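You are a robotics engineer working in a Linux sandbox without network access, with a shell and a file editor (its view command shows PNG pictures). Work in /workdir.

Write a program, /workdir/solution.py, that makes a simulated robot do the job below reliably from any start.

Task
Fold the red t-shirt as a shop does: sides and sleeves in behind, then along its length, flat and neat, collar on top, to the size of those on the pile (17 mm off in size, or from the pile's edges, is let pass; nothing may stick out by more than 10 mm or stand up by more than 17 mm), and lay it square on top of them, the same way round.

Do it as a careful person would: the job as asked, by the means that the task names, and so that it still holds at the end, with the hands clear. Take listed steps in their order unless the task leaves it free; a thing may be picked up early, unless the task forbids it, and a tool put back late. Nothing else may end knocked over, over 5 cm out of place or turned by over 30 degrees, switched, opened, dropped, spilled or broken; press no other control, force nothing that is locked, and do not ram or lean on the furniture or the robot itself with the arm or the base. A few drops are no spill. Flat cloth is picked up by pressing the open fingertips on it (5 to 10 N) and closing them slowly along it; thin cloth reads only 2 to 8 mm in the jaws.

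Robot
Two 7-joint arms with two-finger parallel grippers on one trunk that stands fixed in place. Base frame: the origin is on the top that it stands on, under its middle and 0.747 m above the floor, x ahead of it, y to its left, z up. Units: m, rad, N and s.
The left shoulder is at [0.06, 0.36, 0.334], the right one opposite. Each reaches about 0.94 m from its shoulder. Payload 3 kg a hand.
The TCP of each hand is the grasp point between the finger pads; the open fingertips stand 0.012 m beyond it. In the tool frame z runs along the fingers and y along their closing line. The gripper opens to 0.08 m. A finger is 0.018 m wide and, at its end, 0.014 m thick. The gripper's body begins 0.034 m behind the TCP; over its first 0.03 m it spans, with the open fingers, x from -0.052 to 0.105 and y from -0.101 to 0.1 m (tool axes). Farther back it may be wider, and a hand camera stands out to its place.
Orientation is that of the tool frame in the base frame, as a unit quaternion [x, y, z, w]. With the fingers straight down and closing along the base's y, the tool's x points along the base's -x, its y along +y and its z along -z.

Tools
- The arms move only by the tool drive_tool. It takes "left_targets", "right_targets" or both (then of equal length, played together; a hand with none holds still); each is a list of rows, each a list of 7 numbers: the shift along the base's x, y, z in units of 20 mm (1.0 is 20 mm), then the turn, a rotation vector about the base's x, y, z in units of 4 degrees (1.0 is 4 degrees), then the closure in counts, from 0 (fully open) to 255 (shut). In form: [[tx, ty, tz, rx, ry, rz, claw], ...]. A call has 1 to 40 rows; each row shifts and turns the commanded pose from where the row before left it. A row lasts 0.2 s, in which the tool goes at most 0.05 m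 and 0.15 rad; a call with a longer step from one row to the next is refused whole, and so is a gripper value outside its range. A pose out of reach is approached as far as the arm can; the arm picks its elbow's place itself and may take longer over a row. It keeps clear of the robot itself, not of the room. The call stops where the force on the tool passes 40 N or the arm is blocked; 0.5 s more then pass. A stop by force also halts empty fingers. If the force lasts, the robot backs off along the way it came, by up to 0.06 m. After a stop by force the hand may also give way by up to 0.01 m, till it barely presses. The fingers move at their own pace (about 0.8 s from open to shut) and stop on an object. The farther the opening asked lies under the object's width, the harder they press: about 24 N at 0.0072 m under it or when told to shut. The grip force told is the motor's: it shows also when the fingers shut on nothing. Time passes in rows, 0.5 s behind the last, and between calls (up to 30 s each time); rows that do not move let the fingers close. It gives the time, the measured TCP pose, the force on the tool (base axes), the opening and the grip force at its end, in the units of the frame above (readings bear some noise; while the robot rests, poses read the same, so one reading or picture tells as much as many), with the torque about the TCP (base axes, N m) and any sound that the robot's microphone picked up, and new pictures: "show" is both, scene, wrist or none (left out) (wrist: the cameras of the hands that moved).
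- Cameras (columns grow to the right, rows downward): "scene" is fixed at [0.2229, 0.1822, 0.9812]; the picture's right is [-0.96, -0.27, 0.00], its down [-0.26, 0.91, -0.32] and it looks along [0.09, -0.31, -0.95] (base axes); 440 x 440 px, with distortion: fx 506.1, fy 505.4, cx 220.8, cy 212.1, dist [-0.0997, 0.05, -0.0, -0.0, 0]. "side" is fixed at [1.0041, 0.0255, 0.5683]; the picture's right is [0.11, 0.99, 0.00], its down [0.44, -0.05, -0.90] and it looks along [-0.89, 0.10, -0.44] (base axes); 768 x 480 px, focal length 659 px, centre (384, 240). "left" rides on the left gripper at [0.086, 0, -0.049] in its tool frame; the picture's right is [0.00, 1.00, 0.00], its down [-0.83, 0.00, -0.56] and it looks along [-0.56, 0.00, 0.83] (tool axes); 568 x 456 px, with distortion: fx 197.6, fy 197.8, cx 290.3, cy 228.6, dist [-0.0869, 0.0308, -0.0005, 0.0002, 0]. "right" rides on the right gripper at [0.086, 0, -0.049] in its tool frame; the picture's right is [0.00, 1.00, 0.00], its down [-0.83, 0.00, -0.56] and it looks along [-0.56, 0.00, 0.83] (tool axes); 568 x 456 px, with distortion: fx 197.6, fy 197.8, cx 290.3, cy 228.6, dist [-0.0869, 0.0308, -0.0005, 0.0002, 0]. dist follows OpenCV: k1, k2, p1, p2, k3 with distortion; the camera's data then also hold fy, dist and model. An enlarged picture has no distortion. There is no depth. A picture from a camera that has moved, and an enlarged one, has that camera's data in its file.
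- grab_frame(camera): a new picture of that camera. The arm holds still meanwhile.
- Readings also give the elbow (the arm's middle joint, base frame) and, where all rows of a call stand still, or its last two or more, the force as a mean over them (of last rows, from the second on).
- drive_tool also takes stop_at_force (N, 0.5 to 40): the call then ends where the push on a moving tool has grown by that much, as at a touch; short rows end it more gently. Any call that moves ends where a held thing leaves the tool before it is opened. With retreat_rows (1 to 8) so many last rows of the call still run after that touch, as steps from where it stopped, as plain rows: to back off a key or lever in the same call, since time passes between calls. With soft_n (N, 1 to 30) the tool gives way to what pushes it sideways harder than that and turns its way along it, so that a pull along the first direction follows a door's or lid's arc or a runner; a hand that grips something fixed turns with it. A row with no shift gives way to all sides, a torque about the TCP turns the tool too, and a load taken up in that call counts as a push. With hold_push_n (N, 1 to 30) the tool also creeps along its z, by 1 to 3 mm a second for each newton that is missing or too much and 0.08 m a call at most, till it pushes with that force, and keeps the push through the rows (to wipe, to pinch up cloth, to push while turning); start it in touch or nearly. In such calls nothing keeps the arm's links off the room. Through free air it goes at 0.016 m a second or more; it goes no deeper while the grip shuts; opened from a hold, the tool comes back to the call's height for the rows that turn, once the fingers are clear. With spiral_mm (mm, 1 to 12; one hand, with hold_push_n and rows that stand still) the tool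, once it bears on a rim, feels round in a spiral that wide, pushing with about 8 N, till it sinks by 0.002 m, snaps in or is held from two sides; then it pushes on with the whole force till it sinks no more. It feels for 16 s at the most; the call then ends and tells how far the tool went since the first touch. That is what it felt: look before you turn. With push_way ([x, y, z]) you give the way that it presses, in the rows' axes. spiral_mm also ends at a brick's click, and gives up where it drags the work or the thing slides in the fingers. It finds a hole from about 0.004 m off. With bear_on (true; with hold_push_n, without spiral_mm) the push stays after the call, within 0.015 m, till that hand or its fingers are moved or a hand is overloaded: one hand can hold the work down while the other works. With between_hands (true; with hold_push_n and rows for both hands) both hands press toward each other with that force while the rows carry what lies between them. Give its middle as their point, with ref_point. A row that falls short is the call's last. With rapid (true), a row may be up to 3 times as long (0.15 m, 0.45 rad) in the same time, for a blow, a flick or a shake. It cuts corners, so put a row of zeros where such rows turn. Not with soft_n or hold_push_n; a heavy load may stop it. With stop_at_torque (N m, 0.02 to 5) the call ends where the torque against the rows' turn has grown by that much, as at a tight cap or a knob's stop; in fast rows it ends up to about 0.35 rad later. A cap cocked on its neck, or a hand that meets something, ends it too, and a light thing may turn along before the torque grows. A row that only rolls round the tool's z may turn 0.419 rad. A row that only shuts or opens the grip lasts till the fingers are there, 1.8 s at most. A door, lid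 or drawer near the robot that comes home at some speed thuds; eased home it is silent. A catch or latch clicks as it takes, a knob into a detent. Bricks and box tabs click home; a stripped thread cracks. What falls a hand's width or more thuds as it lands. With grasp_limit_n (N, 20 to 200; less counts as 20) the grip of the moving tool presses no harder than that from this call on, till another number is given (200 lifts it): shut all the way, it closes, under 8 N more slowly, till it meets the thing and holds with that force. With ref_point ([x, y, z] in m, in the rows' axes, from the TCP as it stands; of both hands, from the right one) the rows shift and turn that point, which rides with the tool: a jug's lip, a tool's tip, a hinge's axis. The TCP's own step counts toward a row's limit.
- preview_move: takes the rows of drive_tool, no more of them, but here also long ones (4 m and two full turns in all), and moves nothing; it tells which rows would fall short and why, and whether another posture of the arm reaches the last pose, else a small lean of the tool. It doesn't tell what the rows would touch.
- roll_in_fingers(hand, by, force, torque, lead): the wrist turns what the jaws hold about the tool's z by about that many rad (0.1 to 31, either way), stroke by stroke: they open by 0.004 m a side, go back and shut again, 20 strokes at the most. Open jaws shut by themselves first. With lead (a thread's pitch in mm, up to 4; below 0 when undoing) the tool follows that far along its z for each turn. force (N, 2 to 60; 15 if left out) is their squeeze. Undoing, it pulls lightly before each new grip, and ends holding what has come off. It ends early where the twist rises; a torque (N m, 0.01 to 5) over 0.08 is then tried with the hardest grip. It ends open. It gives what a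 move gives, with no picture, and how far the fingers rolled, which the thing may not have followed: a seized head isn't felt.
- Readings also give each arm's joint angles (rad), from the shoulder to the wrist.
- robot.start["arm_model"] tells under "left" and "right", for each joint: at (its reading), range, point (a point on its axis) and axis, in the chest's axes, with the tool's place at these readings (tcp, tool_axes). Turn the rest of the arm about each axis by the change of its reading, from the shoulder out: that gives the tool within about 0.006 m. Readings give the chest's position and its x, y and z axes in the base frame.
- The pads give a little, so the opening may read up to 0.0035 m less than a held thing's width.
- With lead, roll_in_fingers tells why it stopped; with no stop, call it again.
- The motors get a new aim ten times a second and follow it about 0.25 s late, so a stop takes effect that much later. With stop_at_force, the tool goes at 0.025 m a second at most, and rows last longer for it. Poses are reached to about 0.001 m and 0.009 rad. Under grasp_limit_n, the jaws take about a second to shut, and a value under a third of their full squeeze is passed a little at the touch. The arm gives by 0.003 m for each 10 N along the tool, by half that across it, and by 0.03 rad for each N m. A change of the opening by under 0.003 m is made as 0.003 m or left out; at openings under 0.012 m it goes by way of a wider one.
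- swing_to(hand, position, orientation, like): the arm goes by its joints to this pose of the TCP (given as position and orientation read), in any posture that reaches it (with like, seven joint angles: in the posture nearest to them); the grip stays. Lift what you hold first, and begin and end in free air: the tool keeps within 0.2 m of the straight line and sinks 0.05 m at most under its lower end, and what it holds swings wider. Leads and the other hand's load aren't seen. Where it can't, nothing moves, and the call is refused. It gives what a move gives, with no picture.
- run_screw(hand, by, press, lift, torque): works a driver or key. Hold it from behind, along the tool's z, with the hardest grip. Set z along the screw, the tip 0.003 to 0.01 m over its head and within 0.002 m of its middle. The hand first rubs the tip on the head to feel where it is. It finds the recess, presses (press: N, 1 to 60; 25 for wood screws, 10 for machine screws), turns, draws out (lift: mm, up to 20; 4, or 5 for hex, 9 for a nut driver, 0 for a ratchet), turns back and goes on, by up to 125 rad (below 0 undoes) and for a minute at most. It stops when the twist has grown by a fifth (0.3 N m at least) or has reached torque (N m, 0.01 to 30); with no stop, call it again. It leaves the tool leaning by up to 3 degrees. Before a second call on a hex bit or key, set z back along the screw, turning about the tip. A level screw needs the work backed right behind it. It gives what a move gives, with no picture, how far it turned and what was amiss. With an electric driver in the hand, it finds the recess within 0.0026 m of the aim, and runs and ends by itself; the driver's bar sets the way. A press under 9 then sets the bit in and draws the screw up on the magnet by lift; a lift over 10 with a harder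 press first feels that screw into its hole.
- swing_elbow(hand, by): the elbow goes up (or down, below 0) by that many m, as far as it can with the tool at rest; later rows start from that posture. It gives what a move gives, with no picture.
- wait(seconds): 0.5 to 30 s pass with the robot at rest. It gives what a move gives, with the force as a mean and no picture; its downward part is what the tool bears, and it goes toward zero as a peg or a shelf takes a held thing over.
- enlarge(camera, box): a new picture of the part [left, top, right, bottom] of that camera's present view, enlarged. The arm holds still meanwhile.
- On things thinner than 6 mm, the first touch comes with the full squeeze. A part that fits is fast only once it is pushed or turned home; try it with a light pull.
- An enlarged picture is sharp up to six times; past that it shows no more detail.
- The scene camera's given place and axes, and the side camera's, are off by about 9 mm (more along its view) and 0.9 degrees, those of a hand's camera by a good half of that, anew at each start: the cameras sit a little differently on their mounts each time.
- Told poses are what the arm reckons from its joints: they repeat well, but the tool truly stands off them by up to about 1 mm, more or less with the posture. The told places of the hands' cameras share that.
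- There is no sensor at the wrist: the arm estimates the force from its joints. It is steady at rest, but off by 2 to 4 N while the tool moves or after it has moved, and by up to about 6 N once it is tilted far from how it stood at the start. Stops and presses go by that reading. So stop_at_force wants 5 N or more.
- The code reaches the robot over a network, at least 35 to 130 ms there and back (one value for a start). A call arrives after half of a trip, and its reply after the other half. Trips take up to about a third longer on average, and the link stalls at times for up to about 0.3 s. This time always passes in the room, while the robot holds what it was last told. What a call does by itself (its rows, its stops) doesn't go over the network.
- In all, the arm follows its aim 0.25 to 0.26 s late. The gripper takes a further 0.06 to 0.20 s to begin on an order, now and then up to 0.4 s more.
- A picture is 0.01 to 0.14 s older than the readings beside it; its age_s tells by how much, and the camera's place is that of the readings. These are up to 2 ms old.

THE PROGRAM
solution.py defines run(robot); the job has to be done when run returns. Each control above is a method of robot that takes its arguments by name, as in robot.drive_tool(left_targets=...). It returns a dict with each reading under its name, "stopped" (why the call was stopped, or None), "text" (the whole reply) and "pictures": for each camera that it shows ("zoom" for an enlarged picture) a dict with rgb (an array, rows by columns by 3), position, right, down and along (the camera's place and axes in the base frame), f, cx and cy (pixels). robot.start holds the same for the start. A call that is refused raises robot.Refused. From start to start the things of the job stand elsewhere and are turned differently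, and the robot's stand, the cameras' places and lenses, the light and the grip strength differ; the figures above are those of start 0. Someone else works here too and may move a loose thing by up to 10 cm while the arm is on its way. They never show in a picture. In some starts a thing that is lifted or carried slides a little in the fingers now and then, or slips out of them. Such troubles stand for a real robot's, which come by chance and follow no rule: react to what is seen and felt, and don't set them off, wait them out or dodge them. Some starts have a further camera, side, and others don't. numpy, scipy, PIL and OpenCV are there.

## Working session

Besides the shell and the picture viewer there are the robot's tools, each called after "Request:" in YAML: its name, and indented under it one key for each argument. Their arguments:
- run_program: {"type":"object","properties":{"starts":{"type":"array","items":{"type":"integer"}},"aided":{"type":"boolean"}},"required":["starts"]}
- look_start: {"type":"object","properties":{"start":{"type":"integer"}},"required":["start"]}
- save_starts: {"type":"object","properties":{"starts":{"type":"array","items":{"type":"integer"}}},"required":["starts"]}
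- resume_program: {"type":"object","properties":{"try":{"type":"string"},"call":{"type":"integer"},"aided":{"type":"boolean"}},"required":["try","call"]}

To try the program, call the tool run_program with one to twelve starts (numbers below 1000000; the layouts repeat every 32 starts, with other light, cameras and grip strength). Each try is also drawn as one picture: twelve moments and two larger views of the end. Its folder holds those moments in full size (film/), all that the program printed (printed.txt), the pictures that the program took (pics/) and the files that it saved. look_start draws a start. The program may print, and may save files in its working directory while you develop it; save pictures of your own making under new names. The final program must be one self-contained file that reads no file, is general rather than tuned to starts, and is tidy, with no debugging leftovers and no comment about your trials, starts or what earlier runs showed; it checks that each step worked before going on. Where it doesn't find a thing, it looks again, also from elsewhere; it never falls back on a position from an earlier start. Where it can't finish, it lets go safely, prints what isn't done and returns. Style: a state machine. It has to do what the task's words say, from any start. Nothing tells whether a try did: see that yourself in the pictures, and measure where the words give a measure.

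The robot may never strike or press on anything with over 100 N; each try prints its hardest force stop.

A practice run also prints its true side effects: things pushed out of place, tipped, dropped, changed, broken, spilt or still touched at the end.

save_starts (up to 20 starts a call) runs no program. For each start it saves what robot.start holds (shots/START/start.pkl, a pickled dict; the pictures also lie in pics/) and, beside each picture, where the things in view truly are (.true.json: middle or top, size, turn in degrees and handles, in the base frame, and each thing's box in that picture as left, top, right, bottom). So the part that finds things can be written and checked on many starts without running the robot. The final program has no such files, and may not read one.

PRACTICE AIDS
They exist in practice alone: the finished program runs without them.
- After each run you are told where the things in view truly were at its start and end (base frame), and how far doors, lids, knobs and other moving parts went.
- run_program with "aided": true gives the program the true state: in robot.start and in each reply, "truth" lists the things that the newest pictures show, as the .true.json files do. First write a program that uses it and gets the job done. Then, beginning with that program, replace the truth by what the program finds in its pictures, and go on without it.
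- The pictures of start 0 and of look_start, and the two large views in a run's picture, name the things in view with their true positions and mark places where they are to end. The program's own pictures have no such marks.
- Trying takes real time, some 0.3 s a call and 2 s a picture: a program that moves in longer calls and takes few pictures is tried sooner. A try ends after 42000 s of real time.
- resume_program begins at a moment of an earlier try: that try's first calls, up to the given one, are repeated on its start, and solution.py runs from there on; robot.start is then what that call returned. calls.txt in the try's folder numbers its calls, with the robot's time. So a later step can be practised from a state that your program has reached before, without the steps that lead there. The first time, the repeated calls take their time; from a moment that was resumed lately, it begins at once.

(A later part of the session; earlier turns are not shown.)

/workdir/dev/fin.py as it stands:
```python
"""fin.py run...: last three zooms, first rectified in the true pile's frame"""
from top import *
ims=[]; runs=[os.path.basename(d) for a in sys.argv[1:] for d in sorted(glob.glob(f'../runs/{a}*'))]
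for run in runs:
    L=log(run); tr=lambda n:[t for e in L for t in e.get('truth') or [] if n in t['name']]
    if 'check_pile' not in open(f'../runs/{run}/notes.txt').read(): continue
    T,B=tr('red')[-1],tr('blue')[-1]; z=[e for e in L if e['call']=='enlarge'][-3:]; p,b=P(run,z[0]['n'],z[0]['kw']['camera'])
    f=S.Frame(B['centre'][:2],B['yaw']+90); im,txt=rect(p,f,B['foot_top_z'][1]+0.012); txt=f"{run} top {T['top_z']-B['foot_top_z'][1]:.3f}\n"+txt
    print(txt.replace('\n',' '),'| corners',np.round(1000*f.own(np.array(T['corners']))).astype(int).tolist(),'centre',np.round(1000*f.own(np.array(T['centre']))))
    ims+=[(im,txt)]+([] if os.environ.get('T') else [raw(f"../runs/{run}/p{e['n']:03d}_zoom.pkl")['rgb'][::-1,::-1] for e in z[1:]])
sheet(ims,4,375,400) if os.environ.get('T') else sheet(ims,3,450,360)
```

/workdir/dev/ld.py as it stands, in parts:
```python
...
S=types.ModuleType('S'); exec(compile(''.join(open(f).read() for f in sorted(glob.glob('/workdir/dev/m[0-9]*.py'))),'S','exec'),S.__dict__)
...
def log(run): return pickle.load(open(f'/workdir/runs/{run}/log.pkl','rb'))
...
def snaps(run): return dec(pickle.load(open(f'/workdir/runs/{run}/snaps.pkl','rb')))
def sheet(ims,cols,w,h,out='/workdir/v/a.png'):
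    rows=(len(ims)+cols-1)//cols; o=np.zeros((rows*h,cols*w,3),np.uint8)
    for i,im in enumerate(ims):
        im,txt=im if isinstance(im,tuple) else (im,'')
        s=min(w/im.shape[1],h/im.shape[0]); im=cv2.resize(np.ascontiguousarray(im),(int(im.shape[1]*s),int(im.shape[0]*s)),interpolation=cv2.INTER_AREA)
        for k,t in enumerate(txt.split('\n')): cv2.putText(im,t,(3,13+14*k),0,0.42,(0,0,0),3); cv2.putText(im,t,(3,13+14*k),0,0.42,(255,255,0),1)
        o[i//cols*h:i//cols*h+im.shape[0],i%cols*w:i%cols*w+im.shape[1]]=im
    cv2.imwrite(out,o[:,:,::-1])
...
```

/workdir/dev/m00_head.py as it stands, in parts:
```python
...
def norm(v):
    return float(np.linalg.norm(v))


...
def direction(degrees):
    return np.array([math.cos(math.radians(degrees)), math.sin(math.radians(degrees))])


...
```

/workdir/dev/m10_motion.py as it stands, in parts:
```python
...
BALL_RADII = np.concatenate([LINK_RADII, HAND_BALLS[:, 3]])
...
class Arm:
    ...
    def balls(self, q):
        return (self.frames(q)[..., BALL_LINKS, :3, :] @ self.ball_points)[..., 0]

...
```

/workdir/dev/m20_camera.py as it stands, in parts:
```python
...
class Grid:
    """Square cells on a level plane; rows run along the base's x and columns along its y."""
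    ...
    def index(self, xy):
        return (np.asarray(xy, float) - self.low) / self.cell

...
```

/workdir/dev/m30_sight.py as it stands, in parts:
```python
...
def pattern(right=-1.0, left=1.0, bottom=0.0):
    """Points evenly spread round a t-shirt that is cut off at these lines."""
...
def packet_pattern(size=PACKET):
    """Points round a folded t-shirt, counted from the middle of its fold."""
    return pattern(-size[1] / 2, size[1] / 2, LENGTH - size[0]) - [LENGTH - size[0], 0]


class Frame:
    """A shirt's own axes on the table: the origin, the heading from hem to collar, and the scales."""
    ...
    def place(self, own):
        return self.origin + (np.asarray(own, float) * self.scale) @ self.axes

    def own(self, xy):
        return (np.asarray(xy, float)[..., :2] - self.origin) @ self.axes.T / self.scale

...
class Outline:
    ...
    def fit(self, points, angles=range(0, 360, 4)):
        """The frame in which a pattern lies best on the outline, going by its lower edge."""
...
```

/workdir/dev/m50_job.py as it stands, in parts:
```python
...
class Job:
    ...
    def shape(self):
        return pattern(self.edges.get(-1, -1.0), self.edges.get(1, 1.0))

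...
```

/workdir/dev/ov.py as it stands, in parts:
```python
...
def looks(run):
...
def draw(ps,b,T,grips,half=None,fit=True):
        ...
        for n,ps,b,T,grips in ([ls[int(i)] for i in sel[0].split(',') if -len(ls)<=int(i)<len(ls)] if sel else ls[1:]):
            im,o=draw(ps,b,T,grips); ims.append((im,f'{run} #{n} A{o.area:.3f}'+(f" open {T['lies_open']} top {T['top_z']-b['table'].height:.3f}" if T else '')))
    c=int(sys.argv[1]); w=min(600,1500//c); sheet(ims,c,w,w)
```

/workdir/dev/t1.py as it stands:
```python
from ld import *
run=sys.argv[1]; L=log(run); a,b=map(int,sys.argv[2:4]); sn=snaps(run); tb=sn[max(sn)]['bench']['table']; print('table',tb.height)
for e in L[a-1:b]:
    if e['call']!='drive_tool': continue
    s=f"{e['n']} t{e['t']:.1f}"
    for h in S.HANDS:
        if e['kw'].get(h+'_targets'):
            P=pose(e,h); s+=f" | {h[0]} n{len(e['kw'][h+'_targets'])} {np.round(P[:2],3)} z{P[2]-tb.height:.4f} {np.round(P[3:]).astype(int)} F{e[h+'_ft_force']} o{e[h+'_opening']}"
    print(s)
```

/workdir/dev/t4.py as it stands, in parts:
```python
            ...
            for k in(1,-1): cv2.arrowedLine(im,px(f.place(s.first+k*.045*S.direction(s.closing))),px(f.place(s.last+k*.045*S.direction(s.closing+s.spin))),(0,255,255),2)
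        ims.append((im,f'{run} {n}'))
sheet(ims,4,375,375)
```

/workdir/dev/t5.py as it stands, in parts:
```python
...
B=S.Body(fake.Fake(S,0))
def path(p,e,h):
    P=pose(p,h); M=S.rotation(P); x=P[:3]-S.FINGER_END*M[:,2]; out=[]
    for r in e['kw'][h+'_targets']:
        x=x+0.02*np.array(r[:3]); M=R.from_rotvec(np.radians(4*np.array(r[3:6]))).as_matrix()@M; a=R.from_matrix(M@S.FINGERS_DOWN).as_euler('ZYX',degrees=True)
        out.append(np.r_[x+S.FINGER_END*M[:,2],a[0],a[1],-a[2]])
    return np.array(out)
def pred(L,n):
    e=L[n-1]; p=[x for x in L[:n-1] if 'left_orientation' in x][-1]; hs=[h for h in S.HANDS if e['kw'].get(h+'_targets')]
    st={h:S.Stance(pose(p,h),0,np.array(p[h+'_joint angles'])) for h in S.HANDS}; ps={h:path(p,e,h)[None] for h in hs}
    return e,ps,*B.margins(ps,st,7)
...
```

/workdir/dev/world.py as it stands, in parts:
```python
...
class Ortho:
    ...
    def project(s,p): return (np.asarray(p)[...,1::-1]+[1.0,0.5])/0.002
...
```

```bash
cd /workdir/dev; cat > t6.py <<'E'
import sys; sys.argv=['','none']
from t5 import *
for d in sorted(glob.glob('/workdir/runs/0[4-7]*')):
    try: L=log(os.path.basename(d))
    except Exception: continue
    last=None
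    for e in L[3:]:
        if e['call']=='drive_tool' and not e['stopped']:
            try: e,ps,J,left=pred(L,e['n'])
            except Exception: continue
            g=left['other','room'][0,:,0]
            if g.min()<0.024:
                i=g.argmin(); bl={h:B.arms[h].balls(J[h][0,i] if h in J else np.array(e[h+'_joint angles'])) for h in S.HANDS}
                D=np.linalg.norm(bl['left'][:,None]-bl['right'],axis=2)-S.BALL_RADII[:,None]-S.BALL_RADII; pr=tuple(map(int,np.unravel_index(D.argmin(),D.shape)))
                err=max(np.abs(J[h][0,-1]-e[h+'_joint angles']).max() for h in J)
                if (pr,err>0.1)!=last: print(d[-12:],e['n'],pr,f'gap{g.min():.3f} err{err:.2f}','short'*('out of reach' in e['text']),'leant'*('leant' in e['text']))
                last=pr,err>0.1
E
python3 t6.py
```

```text
/041_start54 11 (19, 19) gap0.020 err0.04  
/041_start54 15 (14, 14) gap0.021 err0.00  
/042_start54 11 (14, 15) gap0.022 err0.09  
/042_start54 20 (3, 24) gap0.021 err0.05  
/043_start54 11 (14, 15) gap0.019 err0.02  
/044_start54 11 (14, 15) gap0.019 err0.10  
/044_start54 12 (14, 15) gap0.021 err0.00  
/044_start54 29 (3, 11) gap0.024 err0.04  
/051_start64 200 (17, 24) gap0.022 err0.02  
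/059_start68 27 (11, 11) gap0.014 err0.03  
/059_start68 28 (11, 11) gap0.015 err0.12  
/059_start68 79 (22, 22) gap0.015 err0.09  
/059_start68 98 (16, 13) gap0.024 err0.03  
/059_start68 116 (17, 13) gap0.014 err0.05 short 
/059_start68 117 (22, 13) gap0.017 err0.01  
/060_start68 83 (14, 14) gap0.022 err0.11  
/060_start68 86 (14, 16) gap0.024 err0.01  
061_start112 155 (17, 24) gap0.021 err0.02  
061_start112 185 (15, 13) gap0.014 err0.04  
061_start112 192 (2, 25) gap0.019 err0.07  
062_start111 150 (3, 15) gap0.020 err0.04  
062_start111 182 (0, 18) gap0.020 err0.00  
062_start111 195 (3, 15) gap0.018 err0.04  
062_start111 198 (0, 18) gap0.011 err0.24 short 
062_start111 199 (3, 15) gap0.021 err0.01 short 
/062_start96 184 (15, 13) gap0.024 err0.04  
/062_start96 200 (15, 13) gap0.023 err0.11  
064_start128 205 (18, 24) gap0.021 err0.02  
064_start130 109 (24, 19) gap0.024 err0.00  
064_start130 186 (17, 22) gap0.012 err0.04  
064_start130 189 (16, 17) gap0.010 err0.02  
064_start130 194 (17, 22) gap0.010 err0.02  
064_start130 205 (24, 19) gap0.022 err0.02  
064_start133 221 (15, 13) gap0.015 err0.06  
064_start137 9 (15, 18) gap0.020 err0.04  
064_start137 106 (24, 19) gap0.020 err0.01  
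064_start137 113 (12, 15) gap0.024 err0.04  
064_start137 187 (17, 17) gap0.017 err0.03  
064_start139 108 (14, 15) gap0.015 err0.03  
064_start139 120 (15, 13) gap0.021 err0.04  
064_start139 241 (17, 17) gap0.013 err0.16  
064_start139 242 (17, 17) gap0.012 err0.01  
064_start143 105 (11, 11) gap0.012 err0.15  
064_start143 106 (11, 11) gap0.024 err0.00  
073_start160 91 (24, 18) gap0.013 err0.01  
073_start160 154 (17, 24) gap0.019 err0.06  
073_start160 197 (22, 22) gap0.014 err0.40  
073_start160 198 (22, 22) gap0.015 err0.00  
073_start160 203 (3, 13) gap0.002 err2.52 short 
073_start160 204 (3, 11) gap-0.056 err1.11  
073_start160 205 (3, 11) gap-0.003 err0.05  leant
073_start160 207 (3, 11) gap0.000 err0.11  
073_start162 110 (24, 19) gap0.011 err0.01  
073_start164 126 (17, 17) gap0.022 err0.02  
073_start169 224 (24, 18) gap0.009 err0.09  
073_start169 359 (22, 24) gap0.006 err0.09  
073_start169 365 (22, 24) gap0.015 err0.20  
073_start171 108 (18, 24) gap0.015 err0.05  
073_start175 91 (14, 15) gap0.014 err0.13  
073_start175 92 (17, 17) gap0.017 err0.01  
```

```bash
cd /workdir/dev; python3 t1.py 073_start160 206 217 | cut -c1-150; grep -A30 "#3[45][0-9] .* carry" ../runs/073_start169/notes.txt | cut -c1-170 | head -14;  python3 t1.py 073_start169 368 393 | cut -c1-150; python3 top.py 2>&1 | tail -3; cat top.py | head -20
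```

```text
table -0.006900000000000002
206 t309.3 | l n4 [0.329 0.583] z0.2403 [-123  -28   18] F[-1.7, -0.9, -0.2] o0.0781
207 t311.2 | r n5 [0.338 0.485] z0.2007 [ 60 -33 -23] F[0.5, 0.1, 1.3] o0.0781
208 t315.3 | l n17 [0.383 0.212] z0.4095 [ 1 17 -1] F[-0.2, 1.4, -0.8] o0.0781 | r n17 [ 0.419 -0.2  ] z0.3694 [ 0 18 -1] F[4.4, 0.3, 0.0] o0.0781
209 t317.9 | l n9 [0.249 0.506] z0.1921 [-14  29  -1] F[-0.9, 0.8, 0.2] o0.0781
210 t319.6 | l n6 [0.243 0.508] z0.1221 [-14  29   0] F[-1.7, 0.2, -0.7] o0.0502
211 t321.0 | l n4 [0.249 0.505] z0.1925 [-14  29  -1] F[-1.7, -0.1, -1.4] o0.0502
212 t322.0 | l n2 [0.306 0.445] z0.1924 [-17  19   0] F[-1.2, 0.9, -0.3] o0.0502
213 t323.8 | l n6 [0.3   0.447] z0.1213 [-17  19   0] F[-1.6, 1.2, 0.1] o0.0502
214 t326.0 | l n4 [0.306 0.445] z0.1922 [-17  19   0] F[-0.3, -0.1, -1.4] o0.0502
215 t327.0 | l n2 [0.331 0.521] z0.1921 [-18   8   0] F[-1.5, -0.4, -1.0] o0.0502
216 t328.8 | l n6 [0.329 0.522] z0.1194 [-18   8   0] F[0.3, 0.8, 2.2] o0.0502
217 t330.1 | l n4 [0.331 0.521] z0.1923 [-18   7   0] F[-0.2, 1.4, -1.3] o0.0502
#354 (m350) carry t 530.1 w 3505 open 0.26 top 0.042
   plan 0 cost 52.8 l [0.245, -0.037][-18, -12]->[0.437, 0.369, 0.08][-90, -20, 5] r [0.341, -0.065][-7, 38]->[0.427, 0.27, 0.08][-52, 28, -6]
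   press l z0.0082 y0.0022 F[-0.2, 2.4, 5.3] r z0.0112 y0.0002 F[-0.5, -1.0, 5.4]
   shut 0.012 0.011
#366 (m366) pat t 563.8 w 3853 open 0.26 top 0.105
   plan 0 cost 0.1 l [0.378, 0.325][-6, 14]->[0.378, 0.325, 0.066][-6, 14, 0]
   plan 0 cost 0.1 l [0.446, 0.278][-6, 6]->[0.446, 0.278, 0.066][-6, 6, 0]
   plan 0 cost 0.1 l [0.454, 0.357][-6, 6]->[0.454, 0.357, 0.066][-6, 6, 0]
#393 (m393) check_pile t 595.0 w 4132 open 0.27 top 0.099
PRINT edges beyond those of the pile, in mm: [[3, 2], [3, 15]]
PRINT check_pile: the t-shirt does not lie square on the pile
#396 (m394) recover t 596.4 w 4134 open 0.27 top 0.099
HALT
pile [0.377, 0.325] 174.185 [0.202, 0.175] 0.066
table -0.0024752402850689885
368 t568.9 | l n6 [0.378 0.326] z0.1589 [-6 14  0] F[1.3, -1.3, -1.1] o0.0783
369 t570.8 | l n6 [0.375 0.326] z0.0868 [-6 14  0] F[0.1, -0.9, 0.8] o0.0502
370 t571.6 | l n1 [0.375 0.326] z0.0849 [-6 14  0] F[0.1, -0.9, 0.4] o0.0502
371 t572.4 | l n1 [0.375 0.326] z0.0821 [-6 14  0] F[-0.8, -0.6, 0.7] o0.0502
372 t573.2 | l n1 [0.375 0.326] z0.0802 [-6 14  0] F[-0.3, -1.4, 1.2] o0.0502
373 t574.0 | l n1 [0.374 0.326] z0.0772 [-6 14  0] F[-0.5, -1.9, 3.7] o0.0502
374 t574.9 | l n1 [0.375 0.325] z0.0756 [-6 14  0] F[-0.2, -1.5, 3.8] o0.0502
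375 t576.3 | l n4 [0.379 0.325] z0.1593 [-6 14  0] F[0.3, -0.7, -0.3] o0.0502
376 t577.3 | l n2 [0.446 0.278] z0.1590 [-6  6  0] F[0.4, 0.4, 1.1] o0.0502
377 t579.2 | l n6 [0.445 0.278] z0.0858 [-6  6  0] F[0.9, -0.6, 1.4] o0.0502
378 t580.0 | l n1 [0.445 0.278] z0.0831 [-6  6  0] F[0.6, -0.3, 0.8] o0.0502
379 t580.8 | l n1 [0.445 0.278] z0.0814 [-6  6  0] F[0.8, -0.6, 0.4] o0.0502
380 t581.6 | l n1 [0.445 0.278] z0.0790 [-6  6  0] F[0.4, -0.2, 0.9] o0.0502
381 t582.5 | l n1 [0.445 0.278] z0.0762 [-6  6  0] F[0.3, 0.1, 2.2] o0.0502
382 t583.3 | l n1 [0.445 0.278] z0.0740 [-6  6  0] F[1.1, -0.4, 2.1] o0.0502
383 t584.1 | l n1 [0.445 0.278] z0.0716 [-6  6  0] F[0.8, -0.3, 4.2] o0.0502
384 t585.5 | l n4 [0.446 0.279] z0.1586 [-6  6  0] F[-1.1, -0.3, 0.2] o0.0502
385 t586.6 | l n2 [0.454 0.358] z0.1589 [-6  6  0] F[-0.2, -0.2, 0.5] o0.0502
386 t588.4 | l n6 [0.453 0.358] z0.0858 [-6  6  0] F[0.1, -0.1, 0.8] o0.0502
387 t589.3 | l n1 [0.453 0.358] z0.0832 [-6  6  0] F[-1.3, -0.8, 1.7] o0.0502
388 t590.1 | l n1 [0.453 0.358] z0.0814 [-6  6  0] F[-0.5, -0.5, 1.7] o0.0502
389 t590.9 | l n1 [0.453 0.358] z0.0786 [-6  6  0] F[-1.1, -0.5, 0.2] o0.0502
390 t591.7 | l n1 [0.453 0.358] z0.0766 [-6  6  0] F[-0.6, 0.0, 0.4] o0.0502
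391 t592.6 | l n1 [0.453 0.358] z0.0741 [-6  6  0] F[-1.8, 0.4, 1.4] o0.0502
392 t593.4 | l n1 [0.453 0.358] z0.0719 [-6  6  0] F[-1.2, 0.5, 3.5] o0.0502
393 t595.0 | l n4 [0.454 0.358] z0.1596 [-6  6  0] F[0.0, 0.0, 0.5] o0.0502
"""helpers for fin.py"""
from ld import *
def P(run,n,h):
    L=log(run); b=list(snaps(run).values())[-1]['bench']; p=pic(glob.glob(f'../runs/{run}/p{n:03d}_*.pkl')[0]); m=[x for x in L[:n] if h+'_orientation' in x]
    p.correct(pose(m[-1],h),b['camera_shifts'][h],b['camera_turns'][h]); return p,b
def rect(p,f,z):
    """f: frame with origin in the pile's true middle"""
    g=S.Grid((-0.16,-0.15),(0.16,0.15),0.0007); xy=f.place(g.xy); px=p.project(np.dstack([xy,np.full(g.shape,z)])).astype(np.float32)
    im=cv2.remap(p.rgb,px[...,0],px[...,1],cv2.INTER_LINEAR); t=S.tones(im,np.ones(g.shape,bool)); m=S.largest_patch(S.is_red(*t))
    if m.sum()<20000: m=S.largest_patch(S.is_blue(*t))
    q=g.xy[m]; h=np.array([.1145,.0945]); mm=lambda x:np.round(1000*x).astype(int).tolist()
    txt=f'size {mm(np.ptp(q,axis=0))} fold {mm(-q[:,0].min()-h[0])} collar {mm(q[:,0].max()-h[0])}\nright {mm(-q[:,1].min()-h[1])} left {mm(q[:,1].max()-h[1])}' if len(q) else ''
    cv2.rectangle(im,tuple(np.int32(g.index(-h)[::-1])),tuple(np.int32(g.index(h)[::-1])),(0,255,0),1); return im[::-1,::-1],txt
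```

```bash
cd /workdir/dev; cat > t7.py <<'E'
"""t7.py run...: strip and packet widths"""
from ov import *
ims=[]
for run in sys.argv[1:]:
    sn=snaps(run)
    for n,ps,b,T,grips in looks(run):
        if not T or not grips and T['lies_open']>0.3: continue
        k=min([k for k in sn if k>=n+8],default=None); J=sn[max(k for k in sn if k<=n)]['job']
        if len(J['edges'])<2: continue
        im,o=draw(ps,b,T,grips); strip=o.area>0.055; pat=S.pattern(-.087,.087) if strip else S.packet_pattern(S.FOLDED)
        f=o.fit(pat,J['frame'].angle+np.arange(-40,41,4)); f=S.Frame(f.origin,f.angle); own=f.own(o.points); xs=(.02,.1,.2,.3,.38) if strip else (.02,.07,.12,.17)
        print(run,n,'size',(1000*np.ptp(own,axis=0)).round(),[(round(1000*q.min()),round(1000*q.max())) for x in xs for q in [own[np.abs(own[:,0]-x)<.006,1]] if len(q)],'N',(1000*f.own(T['neck'])).round(),'top',round(T['top_z']-b['table'].height,3),'grips',[(1000*f.own(g[:2])).round().tolist() for g in grips])
        g=S.Grid((-0.03,-0.13),(0.47 if strip else 0.28,0.13),0.0008); xy=f.place(g.xy); p=min(ps,key=lambda p:S.norm(p.position[:2]-o.middle)); px=p.project(np.dstack([xy,np.full(g.shape,o.height+(0 if strip else .007))])).astype(np.float32)
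        im=cv2.remap(p.rgb,px[...,0],px[...,1],cv2.INTER_LINEAR)
        for P in grips:
            d=S.direction(P[3]+90)*0.018; cv2.line(im,*[tuple(np.int32(g.index(f.own(q))[::-1])) for q in(P[:2]-d,P[:2]+d)],(0,255,255),2)
        out=np.zeros((626,326,3),np.uint8); im=im[:626,:326]; out[:im.shape[0],:im.shape[1]]=im; ims.append((np.ascontiguousarray(out[::-1,::-1]),f'{run} {n}'))
sheet(ims,6,250,480)
E
python3 t7.py 073_start160 073_start169 061_start112 061_start103 061_start98
```

```text
073_start160 150 size [437. 185.] [(-85, 93), (-91, 90), (-90, 82), (-88, 89), (-88, 92)] N [416.   0.] top 0.029 grips [[390.0, 72.0], [392.0, -65.0]]
073_start160 176 size [216. 187.] [(-88, 94), (-93, 93), (-91, 91), (-93, 86)] N [197.  -1.] top 0.039 grips []
073_start160 192 size [223. 188.] [(-88, 93), (-95, 92), (-92, 90), (-91, 89)] N [207.   0.] top 0.039 grips [[34.0, -44.0], [33.0, 48.0]]
073_start169 296 size [431. 181.] [(-88, 85), (-89, 90), (-88, 92), (-86, 87), (-85, 84)] N [415. -12.] top 0.033 grips [[399.0, -63.0], [378.0, 62.0]]
073_start169 324 size [227. 184.] [(-92, 89), (-90, 91), (-90, 89), (-88, 87)] N [210.   8.] top 0.044 grips []
073_start169 354 size [226. 183.] [(-92, 89), (-89, 91), (-90, 89), (-88, 87)] N [210.   9.] top 0.044 grips [[27.0, -46.0], [28.0, 43.0]]
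061_start112 154 size [435. 182.] [(-84, 88), (-91, 89), (-88, 88), (-88, 89), (-88, 89)] N [418.  -9.] top 0.03 grips [[386.0, 73.0], [396.0, -72.0]]
061_start112 180 size [229. 183.] [(-91, 90), (-90, 91), (-90, 90), (-89, 86)] N [212.   7.] top 0.039 grips [[28.0, -50.0], [28.0, 51.0]]
061_start103 176 size [427. 188.] [(-90, 89), (-93, 94), (-90, 92), (-89, 88), (-90, 80)] N [417.  -7.] top 0.037 grips [[379.0, 68.0], [381.0, -72.0]]
061_start103 203 size [245. 194.] [(-94, 98), (-96, 94), (-93, 93), (-90, 88)] N [229.   8.] top 0.033 grips []
061_start103 235 size [246. 194.] [(-97, 97), (-96, 96), (-95, 94), (-93, 88)] N [234.   1.] top 0.029 grips []
061_start103 282 size [247. 195.] [(-98, 96), (-97, 97), (-95, 95), (-93, 89)] N [237.   4.] top 0.028 grips [[34.0, 50.0], [33.0, -50.0]]
061_start98 222 size [439. 175.] [(-85, 81), (-83, 86), (-87, 87), (-83, 86), (-85, 80)] N [417.  -3.] top 0.033 grips [[394.0, -68.0], [386.0, 68.0]]
061_start98 251 size [203. 177.] [(-86, 90), (-85, 86), (-84, 83), (-80, 73)] N [145.   3.] top 0.067 grips []
```

View /workdir/v/a.png

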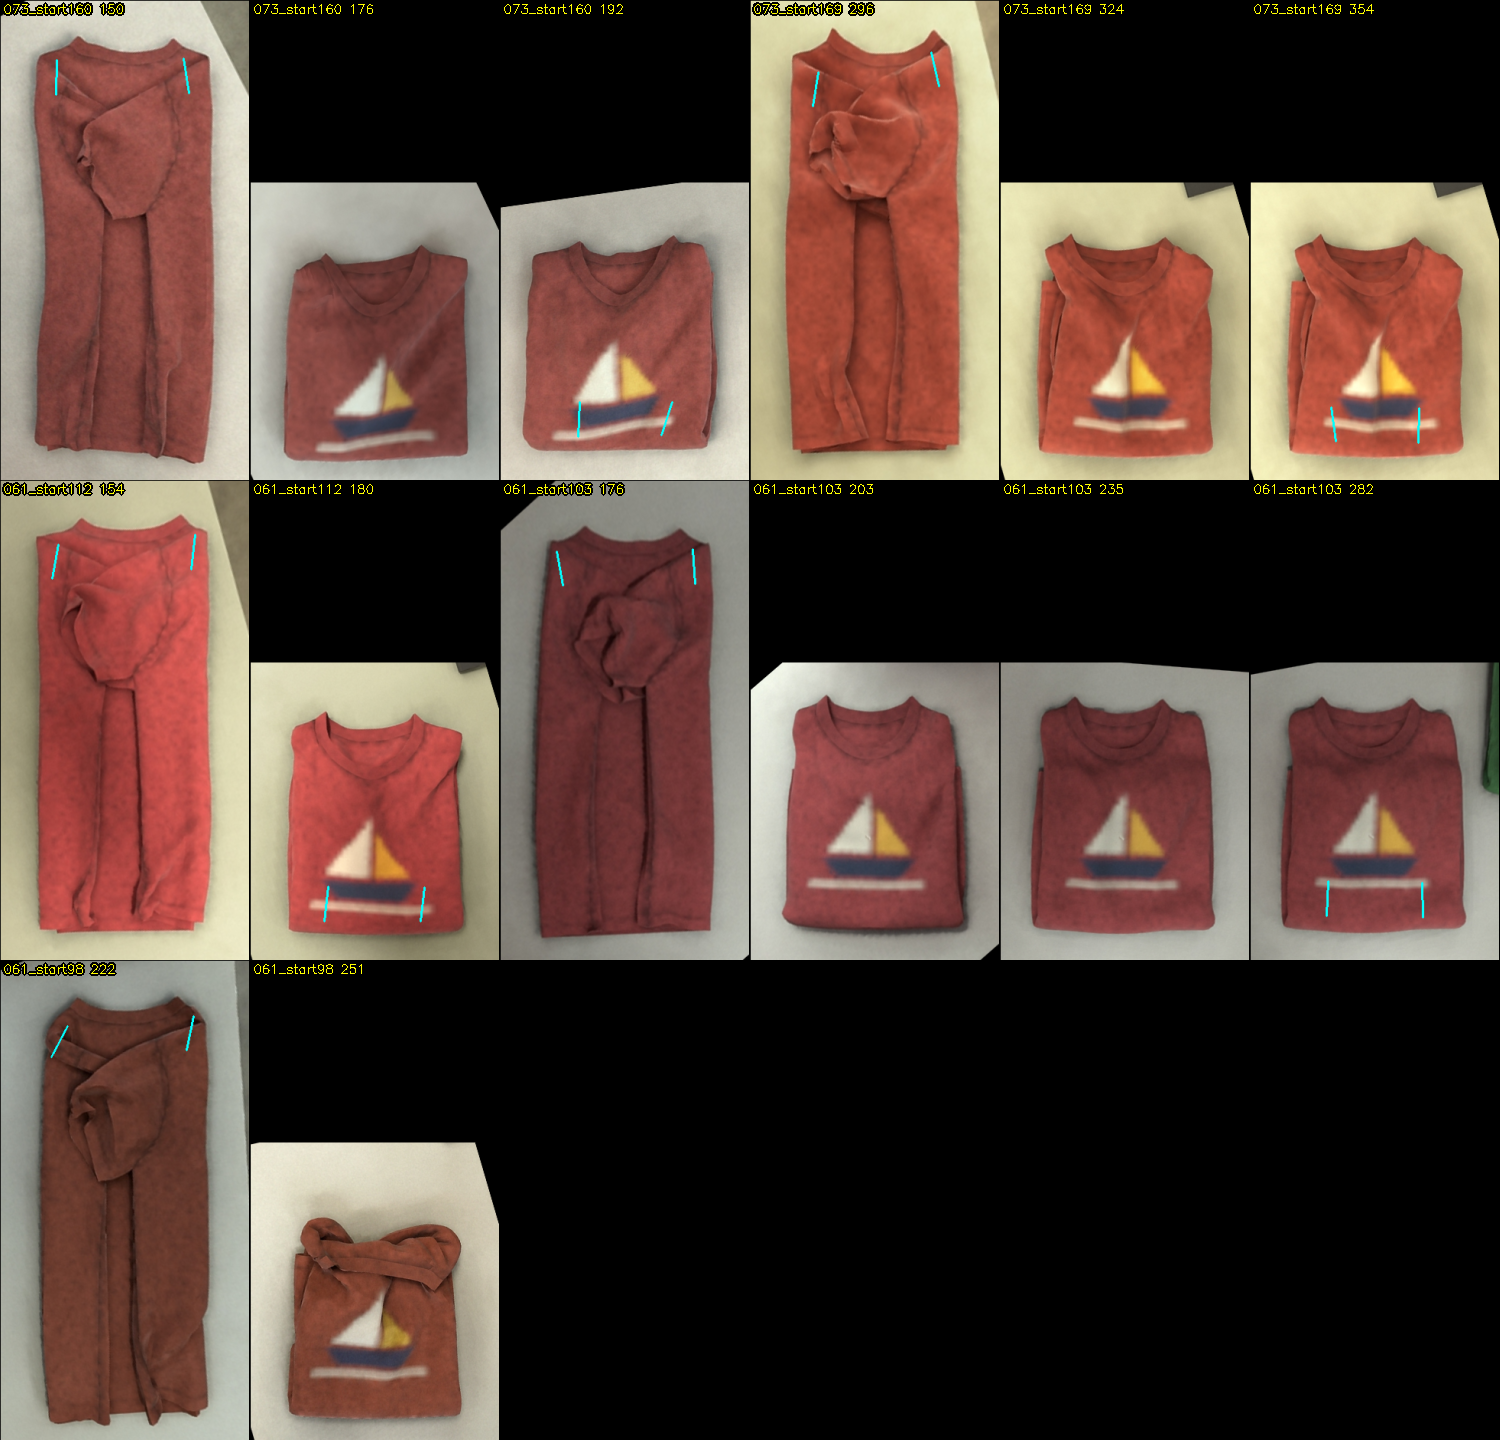

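```bash
cd /workdir/dev; python3 ov.py 6 073_start171:2,3,4,5,6,7,8,9,10,11,12,13 073_start175:2,3,4,5,6,7,8,9,10,11,12,13; python3 t1.py 073_start162 122 128 | cut -c1-200; grep -A1 "fold_side t" ../runs/073_start162/notes.txt | grep plan | cut -c1-170
```

```text
table -0.004644792032100345
125 t164.7 | l n7 [ 0.15  -0.002] z0.0074 [-45  10   2] F[0.4, -0.8, 1.8] o0.0261 | r n7 [ 0.286 -0.178] z0.0098 [-17  28  -2] F[0.0, 0.5, 0.6] o0.0258
126 t165.5 | l n1 [ 0.15  -0.001] z0.0055 [-45  10   2] F[-1.0, -0.4, 1.3] o0.0261 | r n1 [ 0.286 -0.178] z0.0076 [-17  28  -2] F[-1.3, -0.9, 2.2] o0.0258
127 t166.2 | l n1 [ 0.15  -0.002] z0.0042 [-44  10   2] F[-0.4, 0.5, 5.4] o0.0264 | r n1 [ 0.286 -0.178] z0.0060 [-17  28  -2] F[-1.8, 0.1, 11.1] o0.0258
128 t169.6 | l n5 [ 0.151 -0.002] z0.0133 [-45  10   2] F[0.9, -0.1, -0.3] o0.0 | r n5 [ 0.286 -0.178] z0.0148 [-17  28  -2] F[1.5, 0.4, -1.1] o0.0032
   plan 0 cost 13.3 l [0.152, -0.004][-45, 10]->[0.204, 0.085, 0.009][-63, 19, 12] r [0.292, -0.18][-17, 28]->[0.426, 0.051, 0.009][-25, 25, 19]
   plan 1 cost 22.3 l [0.156, -0.013][-46, 5]->[0.207, 0.075, 0.009][-50, 6, 7] r [0.286, -0.181][183, -19]->[0.417, 0.047, 0.009][168, -21, -11]
   plan 2 cost 8.5 l [0.157, -0.021][-214, 3]->[0.207, 0.065, 0.009][-221, -7, -14] r [0.283, -0.182][-19, 32]->[0.409, 0.036, 0.009][-23, 25, 16]
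   plan 0 cost 21.4 l [0.156, -0.03][-50, -4]->[0.202, 0.051, 0.009][-50, 3, 18] r [0.282, -0.189][-14, 32]->[0.403, 0.026, 0.009][-17, 26, 16]
   plan 0 cost 14.7 l [0.151, -0.036][-56, 5]->[0.197, 0.045, 0.009][-51, 7, 19] r [0.297, -0.197][-19, 31]->[0.41, 0.005, 0.009][-22, 24, 16]
```

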